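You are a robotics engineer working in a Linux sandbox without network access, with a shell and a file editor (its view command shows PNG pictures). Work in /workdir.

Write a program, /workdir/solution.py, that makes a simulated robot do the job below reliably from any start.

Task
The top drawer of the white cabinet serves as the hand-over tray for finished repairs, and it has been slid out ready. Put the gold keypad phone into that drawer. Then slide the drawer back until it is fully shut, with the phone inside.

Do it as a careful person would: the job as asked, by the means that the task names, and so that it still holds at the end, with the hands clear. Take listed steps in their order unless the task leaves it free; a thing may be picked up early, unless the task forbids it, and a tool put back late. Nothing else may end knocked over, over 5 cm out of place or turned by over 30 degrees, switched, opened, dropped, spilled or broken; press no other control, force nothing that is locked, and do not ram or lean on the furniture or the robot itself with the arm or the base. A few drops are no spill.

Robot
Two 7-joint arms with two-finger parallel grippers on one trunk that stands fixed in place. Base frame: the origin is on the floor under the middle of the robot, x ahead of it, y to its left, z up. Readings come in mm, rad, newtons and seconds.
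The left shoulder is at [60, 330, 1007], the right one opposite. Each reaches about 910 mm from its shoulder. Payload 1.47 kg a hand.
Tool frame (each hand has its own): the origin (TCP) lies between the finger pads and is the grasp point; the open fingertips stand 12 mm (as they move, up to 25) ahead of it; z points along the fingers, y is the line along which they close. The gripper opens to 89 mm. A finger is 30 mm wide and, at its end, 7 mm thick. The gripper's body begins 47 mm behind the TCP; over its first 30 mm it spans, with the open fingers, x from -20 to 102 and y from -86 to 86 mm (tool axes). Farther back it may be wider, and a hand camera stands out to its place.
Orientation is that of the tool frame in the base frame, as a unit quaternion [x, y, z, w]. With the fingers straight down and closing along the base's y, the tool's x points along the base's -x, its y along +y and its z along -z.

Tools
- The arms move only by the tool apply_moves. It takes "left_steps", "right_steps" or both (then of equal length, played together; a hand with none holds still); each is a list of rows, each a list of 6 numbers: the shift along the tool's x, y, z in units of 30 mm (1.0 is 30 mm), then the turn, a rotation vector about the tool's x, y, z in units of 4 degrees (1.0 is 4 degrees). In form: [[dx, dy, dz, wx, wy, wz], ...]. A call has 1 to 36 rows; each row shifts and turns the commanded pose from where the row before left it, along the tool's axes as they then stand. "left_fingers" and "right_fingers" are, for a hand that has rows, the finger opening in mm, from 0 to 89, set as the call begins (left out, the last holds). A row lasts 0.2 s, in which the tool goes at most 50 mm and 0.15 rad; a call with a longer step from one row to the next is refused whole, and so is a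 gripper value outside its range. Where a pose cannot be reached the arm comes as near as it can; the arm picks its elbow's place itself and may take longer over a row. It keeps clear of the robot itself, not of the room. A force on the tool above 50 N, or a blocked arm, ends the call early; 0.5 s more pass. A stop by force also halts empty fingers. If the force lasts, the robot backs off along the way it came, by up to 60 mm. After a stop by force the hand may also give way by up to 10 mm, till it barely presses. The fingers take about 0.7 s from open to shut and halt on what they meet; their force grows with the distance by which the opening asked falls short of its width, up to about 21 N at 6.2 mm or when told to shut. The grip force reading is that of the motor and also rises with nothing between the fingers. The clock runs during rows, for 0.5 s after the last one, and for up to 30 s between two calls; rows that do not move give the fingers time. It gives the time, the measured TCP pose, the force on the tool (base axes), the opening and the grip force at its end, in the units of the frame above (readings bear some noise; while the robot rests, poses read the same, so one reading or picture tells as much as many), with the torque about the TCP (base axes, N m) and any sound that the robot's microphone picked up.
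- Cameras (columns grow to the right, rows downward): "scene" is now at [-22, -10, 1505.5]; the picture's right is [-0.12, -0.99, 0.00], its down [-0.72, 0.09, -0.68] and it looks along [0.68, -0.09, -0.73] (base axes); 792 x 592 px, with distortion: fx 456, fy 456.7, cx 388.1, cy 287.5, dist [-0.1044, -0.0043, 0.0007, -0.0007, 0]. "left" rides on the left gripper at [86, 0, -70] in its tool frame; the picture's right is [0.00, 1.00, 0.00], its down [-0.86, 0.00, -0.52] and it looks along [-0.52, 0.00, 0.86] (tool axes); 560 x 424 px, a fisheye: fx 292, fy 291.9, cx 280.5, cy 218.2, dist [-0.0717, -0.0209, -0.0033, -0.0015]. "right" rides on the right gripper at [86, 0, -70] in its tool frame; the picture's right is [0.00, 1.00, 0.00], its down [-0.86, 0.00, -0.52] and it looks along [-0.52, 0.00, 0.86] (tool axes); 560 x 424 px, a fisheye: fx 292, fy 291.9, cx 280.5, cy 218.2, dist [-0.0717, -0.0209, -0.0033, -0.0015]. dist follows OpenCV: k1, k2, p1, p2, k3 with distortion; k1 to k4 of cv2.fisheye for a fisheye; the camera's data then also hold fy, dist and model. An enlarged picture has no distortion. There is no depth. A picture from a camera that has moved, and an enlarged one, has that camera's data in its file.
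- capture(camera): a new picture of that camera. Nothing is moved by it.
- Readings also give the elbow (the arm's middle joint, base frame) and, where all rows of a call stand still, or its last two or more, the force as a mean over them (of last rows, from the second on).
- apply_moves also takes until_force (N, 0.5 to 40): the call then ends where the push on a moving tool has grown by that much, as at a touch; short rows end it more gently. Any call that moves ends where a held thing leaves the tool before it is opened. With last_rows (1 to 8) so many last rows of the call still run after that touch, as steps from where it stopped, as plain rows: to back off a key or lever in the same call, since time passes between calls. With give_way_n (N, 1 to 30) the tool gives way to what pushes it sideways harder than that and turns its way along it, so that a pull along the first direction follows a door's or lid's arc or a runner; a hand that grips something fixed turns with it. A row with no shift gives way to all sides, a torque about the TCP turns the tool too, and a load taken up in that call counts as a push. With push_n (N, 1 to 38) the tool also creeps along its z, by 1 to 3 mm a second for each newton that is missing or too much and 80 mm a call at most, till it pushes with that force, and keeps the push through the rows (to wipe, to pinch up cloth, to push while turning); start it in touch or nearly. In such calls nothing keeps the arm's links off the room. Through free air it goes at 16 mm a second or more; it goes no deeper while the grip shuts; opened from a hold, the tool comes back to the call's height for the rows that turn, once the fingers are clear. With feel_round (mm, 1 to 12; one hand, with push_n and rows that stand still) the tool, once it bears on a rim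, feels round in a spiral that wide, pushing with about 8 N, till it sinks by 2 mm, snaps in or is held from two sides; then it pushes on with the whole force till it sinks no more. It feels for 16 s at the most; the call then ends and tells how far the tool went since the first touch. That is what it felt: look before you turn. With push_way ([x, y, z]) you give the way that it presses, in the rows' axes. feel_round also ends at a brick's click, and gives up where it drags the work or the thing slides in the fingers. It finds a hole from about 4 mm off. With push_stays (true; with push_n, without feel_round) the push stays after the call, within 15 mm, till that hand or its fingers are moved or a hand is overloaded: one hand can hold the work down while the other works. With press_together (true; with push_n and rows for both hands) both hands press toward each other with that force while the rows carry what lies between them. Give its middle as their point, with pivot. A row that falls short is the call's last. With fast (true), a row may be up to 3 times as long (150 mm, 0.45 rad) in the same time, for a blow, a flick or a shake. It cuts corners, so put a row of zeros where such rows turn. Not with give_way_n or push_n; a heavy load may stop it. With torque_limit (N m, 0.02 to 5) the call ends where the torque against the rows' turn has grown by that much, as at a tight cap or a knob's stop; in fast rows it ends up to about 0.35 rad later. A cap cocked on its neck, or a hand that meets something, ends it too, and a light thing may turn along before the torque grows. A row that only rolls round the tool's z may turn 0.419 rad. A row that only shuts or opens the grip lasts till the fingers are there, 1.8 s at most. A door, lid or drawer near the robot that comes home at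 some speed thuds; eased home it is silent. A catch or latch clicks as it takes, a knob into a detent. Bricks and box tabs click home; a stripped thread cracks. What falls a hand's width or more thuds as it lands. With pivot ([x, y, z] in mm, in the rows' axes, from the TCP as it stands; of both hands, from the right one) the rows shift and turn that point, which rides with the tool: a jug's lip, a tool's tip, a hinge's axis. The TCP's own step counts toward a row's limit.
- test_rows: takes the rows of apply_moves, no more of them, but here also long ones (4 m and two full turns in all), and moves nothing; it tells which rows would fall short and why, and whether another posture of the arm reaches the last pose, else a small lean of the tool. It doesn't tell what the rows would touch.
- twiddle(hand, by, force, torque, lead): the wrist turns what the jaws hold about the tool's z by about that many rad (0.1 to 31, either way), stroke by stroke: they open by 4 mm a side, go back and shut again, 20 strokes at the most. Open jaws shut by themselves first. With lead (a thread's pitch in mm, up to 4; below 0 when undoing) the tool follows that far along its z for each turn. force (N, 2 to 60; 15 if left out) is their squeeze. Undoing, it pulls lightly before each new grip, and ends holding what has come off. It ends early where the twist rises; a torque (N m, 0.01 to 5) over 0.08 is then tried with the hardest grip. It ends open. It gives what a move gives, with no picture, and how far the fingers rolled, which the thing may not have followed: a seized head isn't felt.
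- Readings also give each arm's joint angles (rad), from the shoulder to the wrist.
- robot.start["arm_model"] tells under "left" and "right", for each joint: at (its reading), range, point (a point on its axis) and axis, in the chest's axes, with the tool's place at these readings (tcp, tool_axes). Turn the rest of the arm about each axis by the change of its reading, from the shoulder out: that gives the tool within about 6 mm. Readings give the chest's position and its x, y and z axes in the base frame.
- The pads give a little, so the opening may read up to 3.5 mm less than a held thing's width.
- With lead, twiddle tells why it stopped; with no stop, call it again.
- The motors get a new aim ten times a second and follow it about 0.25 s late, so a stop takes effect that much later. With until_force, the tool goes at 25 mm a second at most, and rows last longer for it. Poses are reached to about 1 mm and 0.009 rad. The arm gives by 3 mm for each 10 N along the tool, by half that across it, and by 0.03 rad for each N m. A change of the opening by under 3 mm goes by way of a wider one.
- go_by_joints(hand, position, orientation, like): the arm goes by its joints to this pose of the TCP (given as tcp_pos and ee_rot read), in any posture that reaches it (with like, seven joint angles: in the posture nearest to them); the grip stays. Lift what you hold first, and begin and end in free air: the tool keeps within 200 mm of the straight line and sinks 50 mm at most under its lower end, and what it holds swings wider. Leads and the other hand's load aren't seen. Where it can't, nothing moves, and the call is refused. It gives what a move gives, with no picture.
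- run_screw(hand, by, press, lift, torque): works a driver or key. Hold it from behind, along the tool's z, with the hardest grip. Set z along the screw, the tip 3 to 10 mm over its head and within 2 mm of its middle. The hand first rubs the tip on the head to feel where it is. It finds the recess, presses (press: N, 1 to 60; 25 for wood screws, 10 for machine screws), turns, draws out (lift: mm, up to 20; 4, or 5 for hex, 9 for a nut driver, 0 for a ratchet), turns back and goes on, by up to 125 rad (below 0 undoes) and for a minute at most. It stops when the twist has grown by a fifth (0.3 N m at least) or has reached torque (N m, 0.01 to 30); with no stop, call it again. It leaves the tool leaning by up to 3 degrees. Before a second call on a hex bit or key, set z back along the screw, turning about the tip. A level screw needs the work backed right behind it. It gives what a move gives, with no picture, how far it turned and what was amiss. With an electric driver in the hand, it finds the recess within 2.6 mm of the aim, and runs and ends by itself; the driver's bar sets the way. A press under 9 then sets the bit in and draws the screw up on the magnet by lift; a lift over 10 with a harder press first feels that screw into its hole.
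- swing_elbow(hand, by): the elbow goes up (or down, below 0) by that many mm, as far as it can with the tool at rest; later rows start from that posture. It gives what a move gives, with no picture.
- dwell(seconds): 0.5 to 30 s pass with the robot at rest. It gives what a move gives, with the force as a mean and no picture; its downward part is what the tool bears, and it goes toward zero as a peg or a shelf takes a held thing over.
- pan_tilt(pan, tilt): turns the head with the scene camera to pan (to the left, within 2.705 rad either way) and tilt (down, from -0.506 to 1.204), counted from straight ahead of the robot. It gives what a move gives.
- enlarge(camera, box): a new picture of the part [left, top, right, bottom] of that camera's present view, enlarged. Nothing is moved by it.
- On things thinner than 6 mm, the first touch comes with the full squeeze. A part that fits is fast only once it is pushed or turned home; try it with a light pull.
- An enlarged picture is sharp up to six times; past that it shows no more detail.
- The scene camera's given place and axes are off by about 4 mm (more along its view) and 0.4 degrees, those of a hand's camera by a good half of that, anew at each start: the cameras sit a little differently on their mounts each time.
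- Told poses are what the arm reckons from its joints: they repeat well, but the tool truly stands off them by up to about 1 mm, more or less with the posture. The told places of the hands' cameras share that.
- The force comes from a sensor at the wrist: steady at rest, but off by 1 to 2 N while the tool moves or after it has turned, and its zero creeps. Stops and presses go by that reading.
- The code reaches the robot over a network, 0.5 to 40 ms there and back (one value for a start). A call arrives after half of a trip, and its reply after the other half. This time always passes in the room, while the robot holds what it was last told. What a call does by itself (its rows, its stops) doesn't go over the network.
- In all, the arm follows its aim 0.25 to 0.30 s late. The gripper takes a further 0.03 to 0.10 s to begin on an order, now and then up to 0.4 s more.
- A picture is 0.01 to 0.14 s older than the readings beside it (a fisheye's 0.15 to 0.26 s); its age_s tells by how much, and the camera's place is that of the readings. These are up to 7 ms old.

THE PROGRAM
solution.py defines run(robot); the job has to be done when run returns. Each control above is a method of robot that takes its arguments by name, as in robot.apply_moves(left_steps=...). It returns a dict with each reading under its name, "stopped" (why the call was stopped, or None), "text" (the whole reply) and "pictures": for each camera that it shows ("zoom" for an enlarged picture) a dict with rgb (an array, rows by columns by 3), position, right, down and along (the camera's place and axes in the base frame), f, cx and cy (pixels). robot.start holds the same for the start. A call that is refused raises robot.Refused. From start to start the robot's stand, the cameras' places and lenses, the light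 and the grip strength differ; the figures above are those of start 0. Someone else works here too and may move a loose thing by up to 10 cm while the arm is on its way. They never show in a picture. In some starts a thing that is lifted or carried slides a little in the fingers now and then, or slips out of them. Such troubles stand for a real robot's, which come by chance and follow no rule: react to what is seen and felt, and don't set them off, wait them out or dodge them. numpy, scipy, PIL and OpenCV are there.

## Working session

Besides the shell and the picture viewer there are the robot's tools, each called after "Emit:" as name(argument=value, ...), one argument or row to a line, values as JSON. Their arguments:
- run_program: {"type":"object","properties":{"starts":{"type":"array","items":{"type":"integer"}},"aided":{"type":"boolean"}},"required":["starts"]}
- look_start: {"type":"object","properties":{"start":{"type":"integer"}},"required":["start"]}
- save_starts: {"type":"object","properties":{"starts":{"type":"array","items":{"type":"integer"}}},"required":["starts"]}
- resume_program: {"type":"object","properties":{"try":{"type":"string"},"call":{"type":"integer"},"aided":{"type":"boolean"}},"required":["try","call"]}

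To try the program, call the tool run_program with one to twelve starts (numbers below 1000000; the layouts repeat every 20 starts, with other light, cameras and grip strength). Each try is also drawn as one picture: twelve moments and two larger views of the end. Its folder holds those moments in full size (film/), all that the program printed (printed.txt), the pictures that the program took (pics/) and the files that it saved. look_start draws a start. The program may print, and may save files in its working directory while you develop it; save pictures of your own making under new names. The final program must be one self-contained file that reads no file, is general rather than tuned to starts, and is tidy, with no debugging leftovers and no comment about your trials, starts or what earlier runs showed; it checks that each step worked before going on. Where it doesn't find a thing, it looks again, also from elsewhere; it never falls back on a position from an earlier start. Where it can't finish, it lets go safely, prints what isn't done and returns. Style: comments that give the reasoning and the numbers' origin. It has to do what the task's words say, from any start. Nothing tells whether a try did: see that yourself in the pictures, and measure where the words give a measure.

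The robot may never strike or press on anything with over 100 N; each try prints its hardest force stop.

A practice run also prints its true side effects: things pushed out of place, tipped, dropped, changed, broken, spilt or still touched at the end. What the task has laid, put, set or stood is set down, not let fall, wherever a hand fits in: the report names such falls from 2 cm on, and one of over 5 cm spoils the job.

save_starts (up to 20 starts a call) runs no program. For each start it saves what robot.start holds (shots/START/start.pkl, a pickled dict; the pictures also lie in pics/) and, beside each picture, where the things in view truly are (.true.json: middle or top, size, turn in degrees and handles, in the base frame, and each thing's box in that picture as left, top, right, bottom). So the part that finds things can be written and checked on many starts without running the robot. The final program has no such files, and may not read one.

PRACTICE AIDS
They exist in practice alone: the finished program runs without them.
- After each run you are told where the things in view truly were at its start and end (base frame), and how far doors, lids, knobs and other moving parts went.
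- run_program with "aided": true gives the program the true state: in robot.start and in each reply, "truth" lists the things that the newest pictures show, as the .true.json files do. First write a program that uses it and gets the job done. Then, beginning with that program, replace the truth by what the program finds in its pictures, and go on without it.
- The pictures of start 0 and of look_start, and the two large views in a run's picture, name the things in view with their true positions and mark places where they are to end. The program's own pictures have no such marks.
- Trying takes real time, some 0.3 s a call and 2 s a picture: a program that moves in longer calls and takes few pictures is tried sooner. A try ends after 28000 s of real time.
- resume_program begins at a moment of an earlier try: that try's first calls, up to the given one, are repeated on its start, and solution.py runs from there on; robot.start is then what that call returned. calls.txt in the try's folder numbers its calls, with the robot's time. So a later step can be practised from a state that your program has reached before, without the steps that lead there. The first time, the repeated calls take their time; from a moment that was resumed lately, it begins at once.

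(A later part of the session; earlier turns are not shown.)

Emit:
run_program(
  starts=[40,41,42,43,44,45,46,47,48,49],
)

```text
start 40: the program ran to its end; ended at 95 s after 60 calls; force stops 0; side effects: none; picture: runs/020_start40/film.png
truly, at the start (base frame, mm): gold keypad phone middle [788.0, 10.0, 876.0], turned -90.0 degrees; top spares cabinet drawer inside top [736.0, 40.0, 728.0], turned -90.0 degrees; top spares cabinet drawer middle [672.0, 40.0, 744.0], slid to 200.0 (shut 0.0, open 445.0); parcel scale tare button middle [714.0, 175.0, 889.0], slid to -0.0 (shut 0.0, open 2.0); nylon pry stick middle [576.0, 160.0, 731.0], turned -82.0 degrees; insulating tape middle [600.0, -120.0, 738.0], turned -90.0 degrees; marker pen middle [650.0, 160.0, 737.0], turned -85.0 degrees; parcel scale middle [800.0, 230.0, 879.0], turned -90.0 degrees; yellow dead cell tub middle [760.0, -175.0, 900.0], turned -90.0 degrees
truly, at the end (base frame, mm): gold keypad phone middle [812.0, -4.0, 734.0], turned -138.0 degrees; top spares cabinet drawer middle [872.0, 40.0, 744.0], slid to -0.0 (shut 0.0, open 445.0); phone hash key middle [768.0, 23.0, 740.0], slid to -0.0 (shut 0.0, open 1.0); phone nine key middle [774.0, 16.0, 740.0], slid to -0.0 (shut 0.0, open 1.0); phone six key middle [780.0, 9.0, 740.0], slid to -0.0 (shut 0.0, open 1.0); phone zero key middle [779.0, 33.0, 740.0], slid to -0.0 (shut 0.0, open 1.0); phone three key middle [786.0, 2.0, 740.0], slid to -0.0 (shut 0.0, open 1.0); phone eight key middle [785.0, 26.0, 740.0], slid to -0.0 (shut 0.0, open 1.0); phone five key middle [791.0, 19.0, 740.0], slid to -0.0 (shut 0.0, open 1.0); phone end key middle [795.0, -7.0, 740.0], slid to -0.0 (shut 0.0, open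 1.0); phone star key middle [790.0, 42.0, 740.0], slid to -0.0 (shut 0.0, open 1.0); phone two key middle [797.0, 12.0, 740.0], slid to -0.0 (shut 0.0, open 1.0); phone seven key middle [796.0, 36.0, 740.0], slid to -0.0 (shut 0.0, open 1.0); parcel scale tare button middle [714.0, 175.0, 889.0], slid to -0.0 (shut 0.0, open 2.0); phone four key middle [802.0, 29.0, 740.0], slid to -0.0 (shut 0.0, open 1.0); phone ok key middle [806.0, 3.0, 740.0], slid to -0.0 (shut 0.0, open 1.0)
truly, parts that move: top spares cabinet drawer slides from 0 (shut) to 445 (open) mm: 200 at the start, -0 to 200 on the way, -0 at the end; parcel scale tare button slides from 0 (shut) to 2 (open) mm: -0 at the start, -0 to -0 on the way, -0 at the end; phone star key slides from 0 (shut) to 1 (open) mm: -0 at the start, -0 to -0 on the way, -0 at the end; phone zero key slides from 0 (shut) to 1 (open) mm: -0 at the start, -0 to -0 on the way, -0 at the end; phone hash key slides from 0 (shut) to 1 (open) mm: -0 at the start, -0 to -0 on the way, -0 at the end; phone seven key slides from 0 (shut) to 1 (open) mm: -0 at the start, -0 to -0 on the way, -0 at the end; phone eight key slides from 0 (shut) to 1 (open) mm: -0 at the start, -0 to -0 on the way, -0 at the end; phone nine key slides from 0 (shut) to 1 (open) mm: -0 at the start, -0 to -0 on the way, -0 at the end
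The phone lies in the top drawer, and the drawer is shut.

start 41: the program ran to its end; ended at 96 s after 60 calls; force stops 0; side effects: none; picture: runs/020_start41/film.png
truly, at the start (base frame, mm): gold keypad phone middle [738.0, 60.0, 876.0], turned -90.0 degrees; top spares cabinet drawer inside top [686.0, 90.0, 728.0], turned -90.0 degrees; top spares cabinet drawer middle [622.0, 90.0, 744.0], slid to 200.0 (shut 0.0, open 445.0); yellow dead cell tub middle [710.0, -125.0, 900.0], turned -90.0 degrees; parcel scale tare button middle [664.0, 225.0, 889.0], slid to -0.0 (shut 0.0, open 2.0); insulating tape middle [550.0, -70.0, 738.0], turned -90.0 degrees
truly, at the end (base frame, mm): gold keypad phone middle [761.0, 44.0, 734.0], turned -138.0 degrees; top spares cabinet drawer middle [822.0, 90.0, 744.0], slid to -0.0 (shut 0.0, open 445.0); phone hash key middle [717.0, 71.0, 740.0], slid to -0.0 (shut 0.0, open 1.0); phone nine key middle [723.0, 64.0, 740.0], slid to -0.0 (shut 0.0, open 1.0); phone six key middle [730.0, 57.0, 740.0], slid to -0.0 (shut 0.0, open 1.0); phone zero key middle [728.0, 80.0, 740.0], slid to -0.0 (shut 0.0, open 1.0); phone three key middle [736.0, 50.0, 740.0], slid to -0.0 (shut 0.0, open 1.0); phone eight key middle [734.0, 73.0, 740.0], slid to -0.0 (shut 0.0, open 1.0); phone end key middle [744.0, 41.0, 740.0], slid to -0.0 (shut 0.0, open 1.0); phone five key middle [741.0, 67.0, 740.0], slid to -0.0 (shut 0.0, open 1.0); phone star key middle [739.0, 90.0, 740.0], slid to -0.0 (shut 0.0, open 1.0); phone two key middle [747.0, 60.0, 740.0], slid to -0.0 (shut 0.0, open 1.0); phone seven key middle [745.0, 83.0, 740.0], slid to -0.0 (shut 0.0, open 1.0); yellow dead cell tub middle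 [710.0, -125.0, 900.0], turned -90.0 degrees; phone ok key middle [755.0, 50.0, 740.0], slid to -0.0 (shut 0.0, open 1.0); phone four key middle [751.0, 76.0, 740.0], slid to -0.0 (shut 0.0, open 1.0)
truly, parts that move: top spares cabinet drawer slides from 0 (shut) to 445 (open) mm: 200 at the start, -0 to 200 on the way, -0 at the end; parcel scale tare button slides from 0 (shut) to 2 (open) mm: -0 at the start, -0 to -0 on the way, -0 at the end; phone zero key slides from 0 (shut) to 1 (open) mm: -0 at the start, -0 to -0 on the way, -0 at the end; phone star key slides from 0 (shut) to 1 (open) mm: -0 at the start, -0 to -0 on the way, -0 at the end; phone hash key slides from 0 (shut) to 1 (open) mm: -0 at the start, -0 to -0 on the way, -0 at the end; phone eight key slides from 0 (shut) to 1 (open) mm: -0 at the start, -0 to -0 on the way, -0 at the end; phone seven key slides from 0 (shut) to 1 (open) mm: -0 at the start, -0 to -0 on the way, -0 at the end; phone nine key slides from 0 (shut) to 1 (open) mm: -0 at the start, -0 to -0 on the way, -0 at the end
The phone lies in the top drawer, and the drawer is shut.

start 42: the program ran to its end; ended at 101 s after 60 calls; force stops 0; side effects: none; picture: runs/020_start42/film.png
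truly, at the start (base frame, mm): gold keypad phone middle [738.0, 10.0, 876.0], turned -90.0 degrees; top spares cabinet drawer inside top [686.0, 40.0, 728.0], turned -90.0 degrees; top spares cabinet drawer middle [622.0, 40.0, 744.0], slid to 200.0 (shut 0.0, open 445.0); parcel scale tare button middle [664.0, 175.0, 889.0], slid to -0.0 (shut 0.0, open 2.0); insulating tape middle [550.0, -120.0, 738.0], turned -90.0 degrees; yellow dead cell tub middle [710.0, -175.0, 900.0], turned -90.0 degrees; nylon pry stick middle [526.0, 160.0, 731.0], turned -82.0 degrees; phone end key middle [729.0, -5.0, 882.0], slid to -0.0 (shut 0.0, open 1.0); phone ok key middle [729.0, 10.0, 882.0], slid to -0.0 (shut 0.0, open 1.0); phone call key middle [729.0, 24.0, 882.0], slid to -0.0 (shut 0.0, open 1.0); marker pen middle [600.0, 160.0, 737.0], turned -85.0 degrees; parcel scale middle [750.0, 230.0, 879.0], turned -90.0 degrees
truly, at the end (base frame, mm): gold keypad phone middle [761.0, -7.0, 734.0], turned -139.0 degrees; top spares cabinet drawer middle [822.0, 40.0, 744.0], slid to -0.0 (shut 0.0, open 445.0); phone hash key middle [718.0, 21.0, 740.0], slid to -0.0 (shut 0.0, open 1.0); phone nine key middle [724.0, 14.0, 740.0], slid to -0.0 (shut 0.0, open 1.0); phone six key middle [730.0, 7.0, 740.0], slid to -0.0 (shut 0.0, open 1.0); phone zero key middle [729.0, 31.0, 740.0], slid to -0.0 (shut 0.0, open 1.0); phone three key middle [736.0, 0.0, 740.0], slid to -0.0 (shut 0.0, open 1.0); phone eight key middle [735.0, 24.0, 740.0], slid to -0.0 (shut 0.0, open 1.0); phone five key middle [741.0, 17.0, 740.0], slid to -0.0 (shut 0.0, open 1.0); phone end key middle [744.0, -9.0, 740.0], slid to -0.0 (shut 0.0, open 1.0); phone star key middle [740.0,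 40.0, 740.0], slid to -0.0 (shut 0.0, open 1.0); phone two key middle [747.0, 10.0, 740.0], slid to -0.0 (shut 0.0, open 1.0); phone seven key middle [746.0, 33.0, 740.0], slid to -0.0 (shut 0.0, open 1.0); phone ok key middle [755.0, 0.0, 740.0], slid to -0.0 (shut 0.0, open 1.0); phone four key middle [752.0, 26.0, 740.0], slid to -0.0 (shut 0.0, open 1.0); parcel scale tare button middle [664.0, 175.0, 889.0], slid to -0.0 (shut 0.0, open 2.0)
truly, parts that move: top spares cabinet drawer slides from 0 (shut) to 445 (open) mm: 200 at the start, -0 to 200 on the way, -0 at the end; parcel scale tare button slides from 0 (shut) to 2 (open) mm: -0 at the start, -0 to -0 on the way, -0 at the end; phone end key slides from 0 (shut) to 1 (open) mm: -0 at the start, -0 to -0 on the way, -0 at the end; phone ok key slides from 0 (shut) to 1 (open) mm: -0 at the start, -0 to -0 on the way, -0 at the end; phone call key slides from 0 (shut) to 1 (open) mm: -0 at the start, -0 to -0 on the way, -0 at the end; phone zero key slides from 0 (shut) to 1 (open) mm: -0 at the start, -0 to -0 on the way, -0 at the end; phone star key slides from 0 (shut) to 1 (open) mm: -0 at the start, -0 to -0 on the way, -0 at the end; phone hash key slides from 0 (shut) to 1 (open) mm: -0 at the start, -0 to -0 on the way, -0 at the end
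The phone lies in the top drawer, and the drawer is shut.

start 43: the program ran to its end; ended at 101 s after 60 calls; force stops 0; side effects: none; picture: runs/020_start43/film.png
truly, at the start (base frame, mm): gold keypad phone middle [788.0, 10.0, 876.0], turned -90.0 degrees; top spares cabinet drawer inside top [736.0, 40.0, 728.0], turned -90.0 degrees; top spares cabinet drawer middle [672.0, 40.0, 744.0], slid to 200.0 (shut 0.0, open 445.0); parcel scale tare button middle [714.0, 175.0, 889.0], slid to -0.0 (shut 0.0, open 2.0); insulating tape middle [600.0, -120.0, 738.0], turned -90.0 degrees; nylon pry stick middle [576.0, 160.0, 731.0], turned -82.0 degrees; yellow dead cell tub middle [760.0, -175.0, 900.0], turned -90.0 degrees
truly, at the end (base frame, mm): gold keypad phone middle [811.0, -7.0, 734.0], turned -139.0 degrees; top spares cabinet drawer middle [872.0, 40.0, 744.0], slid to -0.0 (shut 0.0, open 445.0); phone hash key middle [767.0, 20.0, 740.0], slid to -0.0 (shut 0.0, open 1.0); phone nine key middle [773.0, 13.0, 740.0], slid to -0.0 (shut 0.0, open 1.0); phone six key middle [780.0, 6.0, 740.0], slid to -0.0 (shut 0.0, open 1.0); phone zero key middle [778.0, 30.0, 740.0], slid to -0.0 (shut 0.0, open 1.0); phone three key middle [786.0, -1.0, 740.0], slid to -0.0 (shut 0.0, open 1.0); phone eight key middle [784.0, 23.0, 740.0], slid to -0.0 (shut 0.0, open 1.0); phone five key middle [790.0, 16.0, 740.0], slid to -0.0 (shut 0.0, open 1.0); phone end key middle [794.0, -10.0, 740.0], slid to -0.0 (shut 0.0, open 1.0); phone star key middle [789.0, 39.0, 740.0], slid to -0.0 (shut 0.0, open 1.0); phone two key middle [797.0, 9.0, 740.0], slid to -0.0 (shut 0.0, open 1.0); phone seven key middle [795.0, 33.0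, 740.0], slid to -0.0 (shut 0.0, open 1.0); phone four key middle [801.0, 26.0, 740.0], slid to -0.0 (shut 0.0, open 1.0); phone ok key middle [805.0, 0.0, 740.0], slid to -0.0 (shut 0.0, open 1.0); parcel scale tare button middle [714.0, 175.0, 889.0], slid to -0.0 (shut 0.0, open 2.0)
truly, parts that move: top spares cabinet drawer slides from 0 (shut) to 445 (open) mm: 200 at the start, -0 to 200 on the way, -0 at the end; parcel scale tare button slides from 0 (shut) to 2 (open) mm: -0 at the start, -0 to -0 on the way, -0 at the end; phone zero key slides from 0 (shut) to 1 (open) mm: -0 at the start, -0 to -0 on the way, -0 at the end; phone hash key slides from 0 (shut) to 1 (open) mm: -0 at the start, -0 to -0 on the way, -0 at the end; phone star key slides from 0 (shut) to 1 (open) mm: -0 at the start, -0 to -0 on the way, -0 at the end; phone eight key slides from 0 (shut) to 1 (open) mm: -0 at the start, -0 to -0 on the way, -0 at the end; phone nine key slides from 0 (shut) to 1 (open) mm: -0 at the start, -0 to -0 on the way, -0 at the end; phone seven key slides from 0 (shut) to 1 (open) mm: -0 at the start, -0 to -0 on the way, -0 at the end
The phone lies in the top drawer, and the drawer is shut.

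start 44: the program ran to its end; ended at 96 s after 60 calls; force stops 0; side effects: none; picture: runs/020_start44/film.png
truly, at the start (base frame, mm): gold keypad phone middle [738.0, 60.0, 876.0], turned -90.0 degrees; top spares cabinet drawer inside top [686.0, 90.0, 728.0], turned -90.0 degrees; top spares cabinet drawer middle [622.0, 90.0, 744.0], slid to 200.0 (shut 0.0, open 445.0); yellow dead cell tub middle [710.0, -125.0, 900.0], turned -90.0 degrees; parcel scale tare button middle [664.0, 225.0, 889.0], slid to -0.0 (shut 0.0, open 2.0); phone end key middle [729.0, 45.0, 882.0], slid to -0.0 (shut 0.0, open 1.0); phone ok key middle [729.0, 60.0, 882.0], slid to -0.0 (shut 0.0, open 1.0); phone call key middle [729.0, 74.0, 882.0], slid to -0.0 (shut 0.0, open 1.0); insulating tape middle [550.0, -70.0, 738.0], turned -90.0 degrees; nylon pry stick middle [526.0, 210.0, 731.0], turned -82.0 degrees; marker pen middle [600.0, 210.0, 737.0], turned -85.0 degrees; parcel scale middle [750.0, 280.0, 879.0], turned -90.0 degrees
truly, at the end (base frame, mm): gold keypad phone middle [760.0, 47.0, 734.0], turned -138.0 degrees; top spares cabinet drawer middle [822.0, 90.0, 744.0], slid to -0.0 (shut 0.0, open 445.0); phone hash key middle [716.0, 73.0, 740.0], slid to -0.0 (shut 0.0, open 1.0); phone nine key middle [723.0, 67.0, 740.0], slid to -0.0 (shut 0.0, open 1.0); phone six key middle [729.0, 60.0, 740.0], slid to -0.0 (shut 0.0, open 1.0); phone zero key middle [727.0, 83.0, 740.0], slid to -0.0 (shut 0.0, open 1.0); phone three key middle [735.0, 53.0, 740.0], slid to -0.0 (shut 0.0, open 1.0); phone eight key middle [733.0, 76.0, 740.0], slid to -0.0 (shut 0.0, open 1.0); phone end key middle [743.0, 44.0, 740.0], slid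 to -0.0 (shut 0.0, open 1.0); phone five key middle [740.0, 70.0, 740.0], slid to -0.0 (shut 0.0, open 1.0); phone two key middle [746.0, 63.0, 740.0], slid to -0.0 (shut 0.0, open 1.0); phone star key middle [738.0, 93.0, 740.0], slid to -0.0 (shut 0.0, open 1.0); phone seven key middle [744.0, 86.0, 740.0], slid to -0.0 (shut 0.0, open 1.0); yellow dead cell tub middle [710.0, -125.0, 900.0], turned -90.0 degrees; phone ok key middle [754.0, 53.0, 740.0], slid to -0.0 (shut 0.0, open 1.0); phone four key middle [750.0, 79.0, 740.0], slid to -0.0 (shut 0.0, open 1.0)
truly, parts that move: top spares cabinet drawer slides from 0 (shut) to 445 (open) mm: 200 at the start, -0 to 200 on the way, -0 at the end; parcel scale tare button slides from 0 (shut) to 2 (open) mm: -0 at the start, -0 to -0 on the way, -0 at the end; phone end key slides from 0 (shut) to 1 (open) mm: -0 at the start, -0 to -0 on the way, -0 at the end; phone ok key slides from 0 (shut) to 1 (open) mm: -0 at the start, -0 to -0 on the way, -0 at the end; phone call key slides from 0 (shut) to 1 (open) mm: -0 at the start, -0 to -0 on the way, -0 at the end; phone zero key slides from 0 (shut) to 1 (open) mm: -0 at the start, -0 to -0 on the way, -0 at the end; phone hash key slides from 0 (shut) to 1 (open) mm: -0 at the start, -0 to -0 on the way, -0 at the end; phone star key slides from 0 (shut) to 1 (open) mm: -0 at the start, -0 to -0 on the way, -0 at the end
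The phone lies in the top drawer, and the drawer is shut.

start 45: the program ran to its end; ended at 101 s after 60 calls; force stops 0; side effects: none; picture: runs/020_start45/film.png
truly, at the start (base frame, mm): gold keypad phone middle [738.0, -40.0, 876.0], turned -90.0 degrees; top spares cabinet drawer inside top [686.0, -10.0, 728.0], turned -90.0 degrees; top spares cabinet drawer middle [622.0, -10.0, 744.0], slid to 200.0 (shut 0.0, open 445.0); yellow dead cell tub middle [710.0, -225.0, 900.0], turned -90.0 degrees; insulating tape middle [550.0, -170.0, 738.0], turned -90.0 degrees; parcel scale tare button middle [664.0, 125.0, 889.0], slid to -0.0 (shut 0.0, open 2.0); phone end key middle [729.0, -55.0, 882.0], slid to -0.0 (shut 0.0, open 1.0); nylon pry stick middle [526.0, 110.0, 731.0], turned -82.0 degrees
truly, at the end (base frame, mm): gold keypad phone middle [761.0, -36.0, 734.0], turned -43.0 degrees; top spares cabinet drawer middle [822.0, -10.0, 744.0], slid to -0.0 (shut 0.0, open 445.0); parcel scale tare button middle [664.0, 125.0, 889.0], slid to -0.0 (shut 0.0, open 2.0); phone star key middle [717.0, -63.0, 740.0], slid to -0.0 (shut 0.0, open 1.0); phone seven key middle [723.0, -56.0, 740.0], slid to -0.0 (shut 0.0, open 1.0); phone four key middle [729.0, -49.0, 740.0], slid to -0.0 (shut 0.0, open 1.0); phone one key middle [736.0, -42.0, 740.0], slid to -0.0 (shut 0.0, open 1.0); phone zero key middle [728.0, -72.0, 740.0], slid to -0.0 (shut 0.0, open 1.0); nylon pry stick middle [726.0, 110.0, 731.0], turned -82.0 degrees; phone eight key middle [734.0, -66.0, 740.0], slid to -0.0 (shut 0.0, open 1.0); phone call key middle [744.0, -33.0, 740.0], slid to -0.0 (shut 0.0, open 1.0); phone five key middle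 [740.0, -59.0, 740.0], slid to -0.0 (shut 0.0, open 1.0); phone two key middle [746.0, -52.0, 740.0], slid to -0.0 (shut 0.0, open 1.0); phone hash key middle [738.0, -82.0, 740.0], slid to -0.0 (shut 0.0, open 1.0); phone nine key middle [745.0, -76.0, 740.0], slid to -0.0 (shut 0.0, open 1.0); phone ok key middle [755.0, -43.0, 740.0], slid to -0.0 (shut 0.0, open 1.0)
truly, parts that move: top spares cabinet drawer slides from 0 (shut) to 445 (open) mm: 200 at the start, -0 to 200 on the way, -0 at the end; parcel scale tare button slides from 0 (shut) to 2 (open) mm: -0 at the start, -0 to -0 on the way, -0 at the end; phone end key slides from 0 (shut) to 1 (open) mm: -0 at the start, -0 to -0 on the way, -0 at the end; phone zero key slides from 0 (shut) to 1 (open) mm: -0 at the start, -0 to -0 on the way, -0 at the end; phone hash key slides from 0 (shut) to 1 (open) mm: -0 at the start, -0 to -0 on the way, -0 at the end; phone star key slides from 0 (shut) to 1 (open) mm: -0 at the start, -0 to -0 on the way, -0 at the end; phone eight key slides from 0 (shut) to 1 (open) mm: -0 at the start, -0 to -0 on the way, -0 at the end; phone nine key slides from 0 (shut) to 1 (open) mm: -0 at the start, -0 to -0 on the way, -0 at the end
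The phone lies in the top drawer, and the drawer is shut.

start 46: the program ran to its end; ended at 100 s after 60 calls; force stops 0; side effects: none; picture: runs/020_start46/film.png
truly, at the start (base frame, mm): gold keypad phone middle [788.0, 10.0, 876.0], turned -90.0 degrees; top spares cabinet drawer inside top [736.0, 40.0, 728.0], turned -90.0 degrees; top spares cabinet drawer middle [672.0, 40.0, 744.0], slid to 200.0 (shut 0.0, open 445.0); insulating tape middle [600.0, -120.0, 738.0], turned -90.0 degrees; yellow dead cell tub middle [760.0, -175.0, 900.0], turned -90.0 degrees
truly, at the end (base frame, mm): gold keypad phone middle [808.0, -4.0, 734.0], turned -136.0 degrees; top spares cabinet drawer middle [872.0, 40.0, 744.0], slid to -0.0 (shut 0.0, open 445.0); phone hash key middle [763.0, 21.0, 740.0], slid to -0.0 (shut 0.0, open 1.0); phone nine key middle [770.0, 14.0, 740.0], slid to -0.0 (shut 0.0, open 1.0); phone six key middle [776.0, 8.0, 740.0], slid to -0.0 (shut 0.0, open 1.0); phone zero key middle [774.0, 31.0, 740.0], slid to -0.0 (shut 0.0, open 1.0); phone three key middle [782.0, 1.0, 740.0], slid to -0.0 (shut 0.0, open 1.0); phone eight key middle [780.0, 24.0, 740.0], slid to -0.0 (shut 0.0, open 1.0); phone five key middle [786.0, 18.0, 740.0], slid to -0.0 (shut 0.0, open 1.0); phone star key middle [784.0, 41.0, 740.0], slid to -0.0 (shut 0.0, open 1.0); phone end key middle [791.0, -8.0, 740.0], slid to -0.0 (shut 0.0, open 1.0); phone two key middle [793.0, 11.0, 740.0], slid to -0.0 (shut 0.0, open 1.0); phone seven key middle [791.0, 35.0, 740.0], slid to -0.0 (shut 0.0, open 1.0); phone four key middle [797.0, 28.0, 740.0], slid to -0.0 (shut 0.0, open 1.0); phone ok key middle [801.0, 2.0, 740.0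], slid to -0.0 (shut 0.0, open 1.0); parcel scale tare button middle [714.0, 175.0, 889.0], slid to -0.0 (shut 0.0, open 2.0)
truly, parts that move: top spares cabinet drawer slides from 0 (shut) to 445 (open) mm: 200 at the start, -0 to 200 on the way, -0 at the end; phone zero key slides from 0 (shut) to 1 (open) mm: -0 at the start, -0 to -0 on the way, -0 at the end; phone star key slides from 0 (shut) to 1 (open) mm: -0 at the start, -0 to -0 on the way, -0 at the end; phone hash key slides from 0 (shut) to 1 (open) mm: -0 at the start, -0 to -0 on the way, -0 at the end; phone eight key slides from 0 (shut) to 1 (open) mm: -0 at the start, -0 to -0 on the way, -0 at the end; phone seven key slides from 0 (shut) to 1 (open) mm: -0 at the start, -0 to -0 on the way, -0 at the end; phone nine key slides from 0 (shut) to 1 (open) mm: -0 at the start, -0 to -0 on the way, -0 at the end; phone five key slides from 0 (shut) to 1 (open) mm: -0 at the start, -0 to -0 on the way, -0 at the end
The phone lies in the top drawer, and the drawer is shut.

start 47: the program ran to its end; ended at 87 s after 58 calls; force stops 0; side effects: keypad phone was dropped, not set down; gold keypad phone was let fall 14 cm into its place; picture: runs/020_start47/film.png
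truly, at the start (base frame, mm): gold keypad phone middle [738.0, 60.0, 876.0], turned -90.0 degrees; top spares cabinet drawer inside top [686.0, 90.0, 728.0], turned -90.0 degrees; top spares cabinet drawer middle [622.0, 90.0, 744.0], slid to 200.0 (shut 0.0, open 445.0); yellow dead cell tub middle [710.0, -125.0, 900.0], turned -90.0 degrees; parcel scale tare button middle [664.0, 225.0, 889.0], slid to -0.0 (shut 0.0, open 2.0); insulating tape middle [550.0, -70.0, 738.0], turned -90.0 degrees
truly, at the end (base frame, mm): gold keypad phone middle [718.0, 29.0, 735.0], turned -47.0 degrees; top spares cabinet drawer middle [822.0, 90.0, 744.0], slid to -0.0 (shut 0.0, open 445.0); phone call key middle [714.0, 46.0, 729.0], slid to -0.0 (shut 0.0, open 1.0); phone ok key middle [724.0, 35.0, 729.0], slid to -0.0 (shut 0.0, open 1.0); phone one key middle [724.0, 54.0, 729.0], slid to -0.0 (shut 0.0, open 1.0); phone end key middle [734.0, 24.0, 729.0], slid to -0.0 (shut 0.0, open 1.0); phone four key middle [730.0, 60.0, 729.0], slid to -0.0 (shut 0.0, open 1.0); phone two key middle [734.0, 43.0, 729.0], slid to -0.0 (shut 0.0, open 1.0); phone seven key middle [737.0, 67.0, 729.0], slid to -0.0 (shut 0.0, open 1.0); phone five key middle [740.0, 50.0, 729.0], slid to -0.0 (shut 0.0, open 1.0); phone three key middle [744.0, 33.0, 729.0], slid to -0.0 (shut 0.0, open 1.0); phone eight key middle [747.0, 56.0, 729.0], slid to -0.0 (shut 0.0, open 1.0); phone star key middle [744.0, 73.0, 729.0], slid to -0.0 (shut 0.0, open 1.0); phone six key middle [750.0, 39.0, 729.0], slid to -0.0 (shut 0.0, open 1.0); yellow dead cell tub middle [710.0, -125.0, 900.0], turned -90.0 degrees; phone zero key middle [754.0, 62.0, 729.0], slid to -0.0 (shut 0.0, open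 1.0)
truly, parts that move: top spares cabinet drawer slides from 0 (shut) to 445 (open) mm: 200 at the start, -0 to 200 on the way, -0 at the end; parcel scale tare button slides from 0 (shut) to 2 (open) mm: -0 at the start, -0 to -0 on the way, -0 at the end; phone star key slides from 0 (shut) to 1 (open) mm: -0 at the start, -0 to -0 on the way, -0 at the end; phone zero key slides from 0 (shut) to 1 (open) mm: -0 at the start, -0 to -0 on the way, -0 at the end; phone hash key slides from 0 (shut) to 1 (open) mm: -0 at the start, -0 to -0 on the way, -0 at the end; phone seven key slides from 0 (shut) to 1 (open) mm: -0 at the start, -0 to -0 on the way, -0 at the end; phone eight key slides from 0 (shut) to 1 (open) mm: -0 at the start, -0 to -0 on the way, -0 at the end; phone nine key slides from 0 (shut) to 1 (open) mm: -0 at the start, -0 to -0 on the way, -0 at the end
Looking for the phone again: the phone has slipped.
The phone lies in the top drawer, and the drawer is shut.
Not done: the phone was not set down; it fell into the drawer.

start 48: the program ran to its end; ended at 101 s after 60 calls; force stops 0; side effects: none; picture: runs/020_start48/film.png
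truly, at the start (base frame, mm): gold keypad phone middle [738.0, 10.0, 876.0], turned -90.0 degrees; top spares cabinet drawer inside top [686.0, 40.0, 728.0], turned -90.0 degrees; top spares cabinet drawer middle [622.0, 40.0, 744.0], slid to 200.0 (shut 0.0, open 445.0); parcel scale tare button middle [664.0, 175.0, 889.0], slid to -0.0 (shut 0.0, open 2.0); nylon pry stick middle [526.0, 160.0, 731.0], turned -82.0 degrees; yellow dead cell tub middle [710.0, -175.0, 900.0], turned -90.0 degrees; insulating tape middle [550.0, -120.0, 738.0], turned -90.0 degrees; parcel scale middle [750.0, 230.0, 879.0], turned -90.0 degrees; marker pen middle [600.0, 160.0, 737.0], turned -85.0 degrees; phone end key middle [729.0, -5.0, 882.0], slid to -0.0 (shut 0.0, open 1.0); phone ok key middle [729.0, 10.0, 882.0], slid to -0.0 (shut 0.0, open 1.0)
truly, at the end (base frame, mm): gold keypad phone middle [763.0, -6.0, 734.0], turned -138.0 degrees; top spares cabinet drawer middle [822.0, 40.0, 744.0], slid to -0.0 (shut 0.0, open 445.0); phone hash key middle [719.0, 21.0, 740.0], slid to -0.0 (shut 0.0, open 1.0); phone nine key middle [726.0, 14.0, 740.0], slid to -0.0 (shut 0.0, open 1.0); phone six key middle [732.0, 7.0, 740.0], slid to -0.0 (shut 0.0, open 1.0); phone zero key middle [730.0, 30.0, 740.0], slid to -0.0 (shut 0.0, open 1.0); phone three key middle [738.0, 0.0, 740.0], slid to -0.0 (shut 0.0, open 1.0); phone eight key middle [736.0, 24.0, 740.0], slid to -0.0 (shut 0.0, open 1.0); phone five key middle [743.0, 17.0, 740.0], slid to -0.0 (shut 0.0, open 1.0); phone end key middle [746.0, -9.0, 740.0], slid to -0.0 (shut 0.0, open 1.0); phone star key middle [741.0, 40.0, 740.0], slid to -0.0 (shut 0.0, open 1.0); phone two key middle [749.0, 10.0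, 740.0], slid to -0.0 (shut 0.0, open 1.0); phone seven key middle [747.0, 33.0, 740.0], slid to -0.0 (shut 0.0, open 1.0); parcel scale tare button middle [664.0, 175.0, 889.0], slid to -0.0 (shut 0.0, open 2.0); phone four key middle [754.0, 26.0, 740.0], slid to -0.0 (shut 0.0, open 1.0); phone ok key middle [757.0, 0.0, 740.0], slid to -0.0 (shut 0.0, open 1.0)
truly, parts that move: top spares cabinet drawer slides from 0 (shut) to 445 (open) mm: 200 at the start, -0 to 200 on the way, -0 at the end; parcel scale tare button slides from 0 (shut) to 2 (open) mm: -0 at the start, -0 to -0 on the way, -0 at the end; phone end key slides from 0 (shut) to 1 (open) mm: -0 at the start, -0 to -0 on the way, -0 at the end; phone ok key slides from 0 (shut) to 1 (open) mm: -0 at the start, -0 to -0 on the way, -0 at the end; phone zero key slides from 0 (shut) to 1 (open) mm: -0 at the start, -0 to -0 on the way, -0 at the end; phone star key slides from 0 (shut) to 1 (open) mm: -0 at the start, -0 to -0 on the way, -0 at the end; phone hash key slides from 0 (shut) to 1 (open) mm: -0 at the start, -0 to -0 on the way, -0 at the end; phone eight key slides from 0 (shut) to 1 (open) mm: -0 at the start, -0 to -0 on the way, -0 at the end
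The phone lies in the top drawer, and the drawer is shut.

start 49: the program ran to its end; ended at 97 s after 60 calls; force stops 0; side effects: none; picture: runs/020_start49/film.png
truly, at the start (base frame, mm): gold keypad phone middle [788.0, 10.0, 876.0], turned -90.0 degrees; top spares cabinet drawer inside top [736.0, 40.0, 728.0], turned -90.0 degrees; top spares cabinet drawer middle [672.0, 40.0, 744.0], slid to 200.0 (shut 0.0, open 445.0); parcel scale tare button middle [714.0, 175.0, 889.0], slid to -0.0 (shut 0.0, open 2.0); nylon pry stick middle [576.0, 160.0, 731.0], turned -82.0 degrees; marker pen middle [650.0, 160.0, 737.0], turned -85.0 degrees; parcel scale middle [800.0, 230.0, 879.0], turned -90.0 degrees; insulating tape middle [600.0, -120.0, 738.0], turned -90.0 degrees
truly, at the end (base frame, mm): gold keypad phone middle [811.0, -10.0, 734.0], turned -139.0 degrees; top spares cabinet drawer middle [872.0, 40.0, 744.0], slid to -0.0 (shut 0.0, open 445.0); phone hash key middle [768.0, 18.0, 740.0], slid to -0.0 (shut 0.0, open 1.0); phone nine key middle [774.0, 11.0, 740.0], slid to -0.0 (shut 0.0, open 1.0); phone six key middle [780.0, 4.0, 740.0], slid to -0.0 (shut 0.0, open 1.0); phone zero key middle [779.0, 27.0, 740.0], slid to -0.0 (shut 0.0, open 1.0); phone three key middle [786.0, -3.0, 740.0], slid to -0.0 (shut 0.0, open 1.0); phone eight key middle [785.0, 20.0, 740.0], slid to -0.0 (shut 0.0, open 1.0); phone five key middle [791.0, 13.0, 740.0], slid to -0.0 (shut 0.0, open 1.0); phone end key middle [794.0, -13.0, 740.0], slid to -0.0 (shut 0.0, open 1.0); phone star key middle [790.0, 37.0, 740.0], slid to -0.0 (shut 0.0, open 1.0); phone two key middle [797.0, 6.0, 740.0], slid to -0.0 (shut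 0.0, open 1.0); phone seven key middle [796.0, 30.0, 740.0], slid to -0.0 (shut 0.0, open 1.0); phone four key middle [802.0, 23.0, 740.0], slid to -0.0 (shut 0.0, open 1.0); phone ok key middle [805.0, -3.0, 740.0], slid to -0.0 (shut 0.0, open 1.0); parcel scale tare button middle [714.0, 175.0, 889.0], slid to -0.0 (shut 0.0, open 2.0)
truly, parts that move: top spares cabinet drawer slides from 0 (shut) to 445 (open) mm: 200 at the start, -0 to 200 on the way, -0 at the end; parcel scale tare button slides from 0 (shut) to 2 (open) mm: -0 at the start, -0 to -0 on the way, -0 at the end; phone zero key slides from 0 (shut) to 1 (open) mm: -0 at the start, -0 to -0 on the way, -0 at the end; phone hash key slides from 0 (shut) to 1 (open) mm: -0 at the start, -0 to -0 on the way, -0 at the end; phone star key slides from 0 (shut) to 1 (open) mm: -0 at the start, -0 to -0 on the way, -0 at the end; phone eight key slides from 0 (shut) to 1 (open) mm: -0 at the start, -0 to -0 on the way, -0 at the end; phone nine key slides from 0 (shut) to 1 (open) mm: -0 at the start, -0 to -0 on the way, -0 at the end; phone seven key slides from 0 (shut) to 1 (open) mm: -0 at the start, -0 to -0 on the way, -0 at the end
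The phone lies in the top drawer, and the drawer is shut.
```

```bash
cd /workdir && cat src/p4_job.py | sed -n 1,330p
```

```text
# ---------------------------------------------------------------- one arm

class Arm:
    """One arm, moved through poses (TCP place, tool axes) given in the base frame."""

    def __init__(self, robot, name):
        self.robot, self.name, self.reply = robot, name, robot.start
        self.side = 1 if name == "left" else -1
        self.shoulder = (np.array(robot.start["chest position"])
                         + robot.start["arm_model"][name]["point"][0])
        self.camera_error = np.zeros(3)    # of its told place, in the tool frame
        self.squeezing = False             # the fingers were last told to shut

    @property
    def pose(self):
        return (np.array(self.reply[self.name + "_tcp_pos"], float),
                Rotation.from_quat(self.reply[self.name + "_ee_rot"]).as_matrix())

    @property
    def gap(self):
        return float(np.clip(self.reply[self.name + "_finger_gap"], 0, 89))

    def holds(self):
        """Whether anything is between the fingers.

        Slack fingers read the same gap with the phone as just after losing it, so
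        the gap counts only once they bear on something, if only on each other.
        """
        for _ in range(6):
            if not self.squeezing or self.reply[self.name + "_gripper_force"] > 8:
                break
            self.reply = self.robot.dwell(seconds=0.5)
        return self.squeezing and self.gap > PHONE_THICK / 2

    def holds_by_sides(self):
        return self.holds() and abs(self.gap - PHONE_WIDTH) < 5

    def rows(self, way, step, turn_step):
        """Straight, evenly turning rows through these poses, in apply_moves' units."""
        rows, here = [], self.pose
        for end in way:
            turn = Rotation.from_matrix(here[1].T @ end[1]).as_rotvec(degrees=True)
            shift = end[0] - here[0]
            count = int(max(np.linalg.norm(shift) / step, np.linalg.norm(turn) / turn_step)) + 1
            for i in range(count):
                axes = between(here, end, i / count)[1]
                rows.append(np.append(shift @ axes / 30.0, turn / 4.0) / count)
            here = end
        return np.array(rows).tolist()

    def can_follow(self, way):
        reply = self.robot.test_rows(**{self.name + "_steps": self.rows(way, 100.0, 25.0)})
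        return "fall short" not in reply["text"]

    def move(self, way, step=35.0, fingers=None, until_force=None):
        """Go through these poses at step mm a row; tells whether a touch ended the move."""
        holding, rows = self.holds(), self.rows(way, step, 6.5)
        options = {} if until_force is None else {"until_force": until_force}
        if fingers is not None:
            options[self.name + "_fingers"], self.squeezing = float(fingers), fingers == 0
        for first in range(0, len(rows), 36):
            options[self.name + "_steps"] = rows[first:first + 36]
            self.reply = self.robot.apply_moves(**options)
            stopped = self.reply["stopped"]
            if stopped and until_force and "as was asked" in stopped:
                return True
            if stopped and "left the tool" in stopped:
                if holding:
                    raise Slipped()
                # The late report of a slip that the fingers' gap has already shown.
                return self.move(way, step, fingers, until_force)
            if stopped:
                raise Trouble(stopped)
        (tcp, axes), (aim, aim_axes) = self.pose, way[-1]
        askew = Rotation.from_matrix(axes.T @ aim_axes).magnitude()
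        # Several times the 1 mm and 0.009 rad to which poses are reached.
        if np.linalg.norm(tcp - aim) > 8 or askew > 0.06:
            raise FellShort(f"the {self.name} hand fell short of its aim")
        return False

    def set_fingers(self, gap):
        self.move([self.pose], fingers=gap)

    def look(self, held=()):
        """A picture from the hand, with the hand itself and what it holds masked out."""
        # A picture is up to 0.26 s older than its told place, so the arm settles first.
        self.reply = self.robot.dwell(seconds=0.5)
        picture = dict(self.robot.capture(camera=self.name)["pictures"][self.name])
        tcp, axes = self.pose
        parts = gripper_parts(self.gap) + list(held)
        picture["usable"] = usable_pixels(picture, [part @ axes.T + tcp for part in parts])
        picture["position"] = np.array(picture["position"], float) - axes @ self.camera_error
        return picture

    def swing_to(self, pose, posture):
        """Go there through free air, with the joints ending near that posture if they can.

        Rows leave the elbow wherever it drifts, which may be against the trunk.
        """
        for _ in range(3):
            with suppress(self.robot.Refused):
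                self.reply = self.robot.go_by_joints(
                    hand=self.name, position=pose[0].tolist(), like=np.radians(posture).tolist(),
                    orientation=Rotation.from_matrix(pose[1]).as_quat().tolist())
                if self.reply["stopped"]:
                    raise Trouble(self.reply["stopped"])
                return
            # No way was found from here; there may be one from as near as rows get.
            with suppress(FellShort):
                self.move([pose])

    def park(self):
        """Wait high before the own shoulder, out of the head's view and the other arm's way."""
        axes = self.pose[1]
        heading = np.degrees(np.arctan2(axes[0, 1], -axes[1, 1]))
        self.move([(self.shoulder + (270, self.side * 20, 100), attitude(heading, 0))])

    def turn_camera_ahead(self):
        """Roll a hand that points down till its camera is on the far side."""
        tcp, axes = self.pose
        if axes[0, 0] > 0:
            return
        for via in (-90 * self.side, 90 * self.side):
            way = [(tcp, attitude(via, 0)), (tcp, attitude(0, 0))]
            if self.can_follow(way):
                self.move(way, fingers=89)
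                return
        raise Trouble(f"the {self.name} wrist cannot be turned round")


# ---------------------------------------------------------------- the job

class Job:
    def __init__(self, robot):
        self.robot = robot
        self.arm, self.other = Arm(robot, "left"), Arm(robot, "right")
        self.cabinet = None
        self.floor_space = None
        self.way_in = []           # the poses by which the hand went down into the drawer
        self.picked_at = None      # the pose in which a held phone rests on the worktop
        self.phone_inside = False  # it has been seen in the drawer ...
        self.set_down = False      # ... and the hand let go of it only on the floor

    def run(self):
        self.other.park()
        self.arm.park()
        phone = self.spot_phone()
        if phone.xy[1] < 0:
            self.arm, self.other = self.other, self.arm
        self.arm.turn_camera_ahead()
        self.survey(phone)
        self.stow_phone(phone.xy)
        try:
            self.shut_drawer()
        except FellShort:
            self.withdraw()
            self.change_hands()
            self.shut_drawer()

    def change_hands(self):
        self.unwind()
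        self.arm.park()
        self.arm, self.other = self.other, self.arm
        self.arm.turn_camera_ahead()

    def unwind(self):
        """Set the arm's joints right, high over the drawer, where nothing is near the hand."""
        pose = self.views_of_drawer(self.cabinet.middle)[0]
        with suppress(FellShort):
            self.arm.move([pose])
        self.arm.swing_to(pose, LOOKING_POSTURE)

    # ---- looking

    def head_pictures(self):
        """The head's present view, then others all over the space before the robot."""
        yield self.robot.capture(camera="scene")["pictures"]["scene"]
        for pan, tilt in ((0.0, 0.7), (0.5, 0.8), (-0.5, 0.8), (0.0, 1.0)):
            self.robot.pan_tilt(pan=pan, tilt=tilt)
            self.robot.dwell(seconds=0.5)
            yield self.robot.capture(camera="scene")["pictures"]["scene"]

    def spot_phone(self):
        """Enlarge the head's view of each gold patch in reach, the nearest first."""
        # A usual working height only starts the search; the phone's size tells the true one.
        guess = 850.0
        for picture in self.head_pictures():
            size = np.array(picture["rgb"].shape[1::-1])
            places = [spot.mean(axis=0) for spot in gold_spots(picture, guess, (600, 0), 600)]
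            for xy in sorted(places, key=np.linalg.norm)[:6]:
                pixel = project(picture, at_height([xy], guess + PHONE_THICK))[0]
                corner = np.clip(pixel - size / 12, 0, size * 5 / 6)
                window = np.append(corner, corner + size / 6).astype(int).tolist()
                zoom = self.robot.enlarge(camera="scene", box=window)["pictures"]["zoom"]
                phone = find_phone_at_any_height(zoom, xy, guess)
                if phone:
                    return phone
        raise Trouble("the gold keypad phone is nowhere to be seen")

    def look_down(self, eye, yaw=0.0):
        """A picture from that place or, if it is too far out, from as near as the arm gets."""
        tcp, axes = camera_pose(eye, yaw, SURVEY_TILT)
        while not within_reach(self.arm.shoulder, (tcp, axes)) and tcp[0] > 450:
            tcp[0] -= 10
        self.arm.move([(tcp, axes)], fingers=89)
        return self.arm.look()

    def survey(self, phone):
        """Three views of the worktop, then three of the drawer; from elsewhere if need be."""
        arm, turn = self.arm, -50.0 * self.arm.side
        for shift in ((0, 0, 0), (-20, 40 * arm.side, 20), (20, -30 * arm.side, 40)):
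            eye = at_height(phone.xy - (70, 0), phone.base + VIEW_HEIGHT) + shift
            before, over = self.look_down(eye - (100, 0, 0)), self.look_down(eye)
            top = worktop_height(before, over, phone)
            edge = top and worktop_edge(before, 0.0, top)
            if edge is None:
                continue
            # The opening leaves about 10 mm a side, so the camera's few mm are worth finding.
            error = camera_error(over, self.look_down(over["position"], turn), turn, top)
            if error is not None:
                arm.camera_error += at_height(error, 0.0) @ attitude(0, SURVEY_TILT)
            pictures = [self.look_down(np.add((edge - back, phone.xy[1], top + VIEW_HEIGHT), shift))
                        for back in (-20, 120, 190)]
            self.cabinet = measure_cabinet(pictures, top)
            if self.cabinet:
                self.floor_space = drawer_space(pictures, self.cabinet)
                return
        raise Trouble("no open drawer was found under the worktop")

    def view_of_worktop(self, xy):
        """From nearly above that place or, if it is far, from as near as the arm gets."""
        cabinet = self.cabinet
        for back in range(70, 300, 20):
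            eye = at_height(xy - level_axes(cabinet.yaw)[0] * back, cabinet.top + VIEW_HEIGHT)
            pose = camera_pose(eye, cabinet.yaw, 17 + back / 8)
            if within_reach(self.arm.shoulder, pose):
                break
        return pose

    def views_of_drawer(self, v):
        """From above the opening, then from over the panel to see in under the worktop."""
        cabinet = self.cabinet
        eyes = (((cabinet.face + cabinet.edge) / 2, VIEW_HEIGHT, 25), (cabinet.face + 20, 210, 35))
        return [camera_pose(cabinet.place(u, v, cabinet.top + height), cabinet.yaw, tilt)
                for u, height, tilt in eyes]

    def search_views(self, expected):
        """First where the phone should be, then round about, then where the head sees it."""
        cabinet = self.cabinet
        u, v = cabinet.local(expected)
        for across in (v, cabinet.middle + 120, cabinet.middle - 120):
            place = cabinet.place(max(u, cabinet.edge + 60), across, 0)[:2]
            worktop, drawer = [self.view_of_worktop(place)], self.views_of_drawer(across)
            yield from worktop + drawer if u > cabinet.edge else drawer + worktop
        self.arm.park()
        yield self.view_of_worktop(self.spot_phone().xy)

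    def locate(self, expected):
        """The phone on the worktop, with the free space round it; None if it is in the drawer."""
        for view in self.search_views(expected):
            if not self.arm.can_follow([view]):
                continue
            self.arm.move([view], fingers=89)
            picture = self.arm.look()
            phone = phone_on_worktop(picture, self.cabinet)
            if phone:
                return phone, worktop_space(picture, phone, self.cabinet)
            if phone_in_drawer(picture, self.cabinet):
                return None
        raise Trouble("the phone is neither on the worktop nor in the drawer")

    def look_again(self, phone):
        """The phone as seen from close by; it may have been moved while the hand came."""
        now = Outline(self.arm.look(), phone.base, phone.xy).fit(phone.xy, phone.yaw)
        if now is None or np.linalg.norm(now.xy - phone.xy) > 8 or abs(now.yaw - phone.yaw) > 6:
            raise Trouble("the phone is no longer where it was seen")
        return now

    # ---- the phone

    def stow_phone(self, expected):
        """Look, grip and carry, over again after any mishap, till the phone is seen inside."""
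        found = self.locate(expected)
        for _ in range(10):
            if found is None:
                break
            phone, space = found
            try:
                grip = self.choose_grip(phone, space)
                self.take_hold(grip, phone)
                if grip.carries:
                    self.carry_into_drawer(grip, space)
                else:
                    self.draw_into_the_open(grip, phone, space)
                expected, self.set_down = self.arm.pose[0][:2], grip.carries
            except Trouble as trouble:
                print(f"Looking for the phone again: {trouble}.")
                expected, self.set_down = (phone.xy + self.arm.pose[0][:2]) / 2, False
            self.withdraw()
            if not self.set_down:
                self.unwind()
            found = self.locate(expected)
        if found is not None:
            raise Trouble("the phone could not be brought into the drawer")
        self.phone_inside = True

    def choose_grip(self, phone, space):
        """The best grip that the arm's joints allow; with none, the other arm takes over."""
        for grip in possible_grips(phone, self.arm.shoulder, space):
            if self.arm.can_follow(way_to_phone(grip, phone, self.arm.shoulder)):
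                return grip
        if possible_grips(phone, self.other.shoulder, space):
            self.change_hands()
        raise Trouble("the phone is out of that hand's reach")

    def take_hold(self, grip, phone):
        """Shut the fingers on the phone's sides, as low as the worktop lets them."""
        arm = self.arm
        arm.move(way_to_phone(grip, phone, arm.shoulder)[:1], fingers=grip.opening)
        phone = self.look_again(phone)
        if arm.move(way_to_phone(grip, phone, arm.shoulder)[1:2], until_force=TOUCH_FORCE + 1):
            raise Trouble("the hand met something on its way down to the phone")
        phone = self.look_again(phone)
        early = self.pinch(grip, grip.pose(phone, grip.opening))
        if grip.carries:
            # Out in the open it was the worktop that they touched; that corrects the camera.
            self.cabinet.top += early
            arm.camera_error -= early * UP @ attitude(0, SURVEY_TILT)

    def pinch(self, grip, aim):
```

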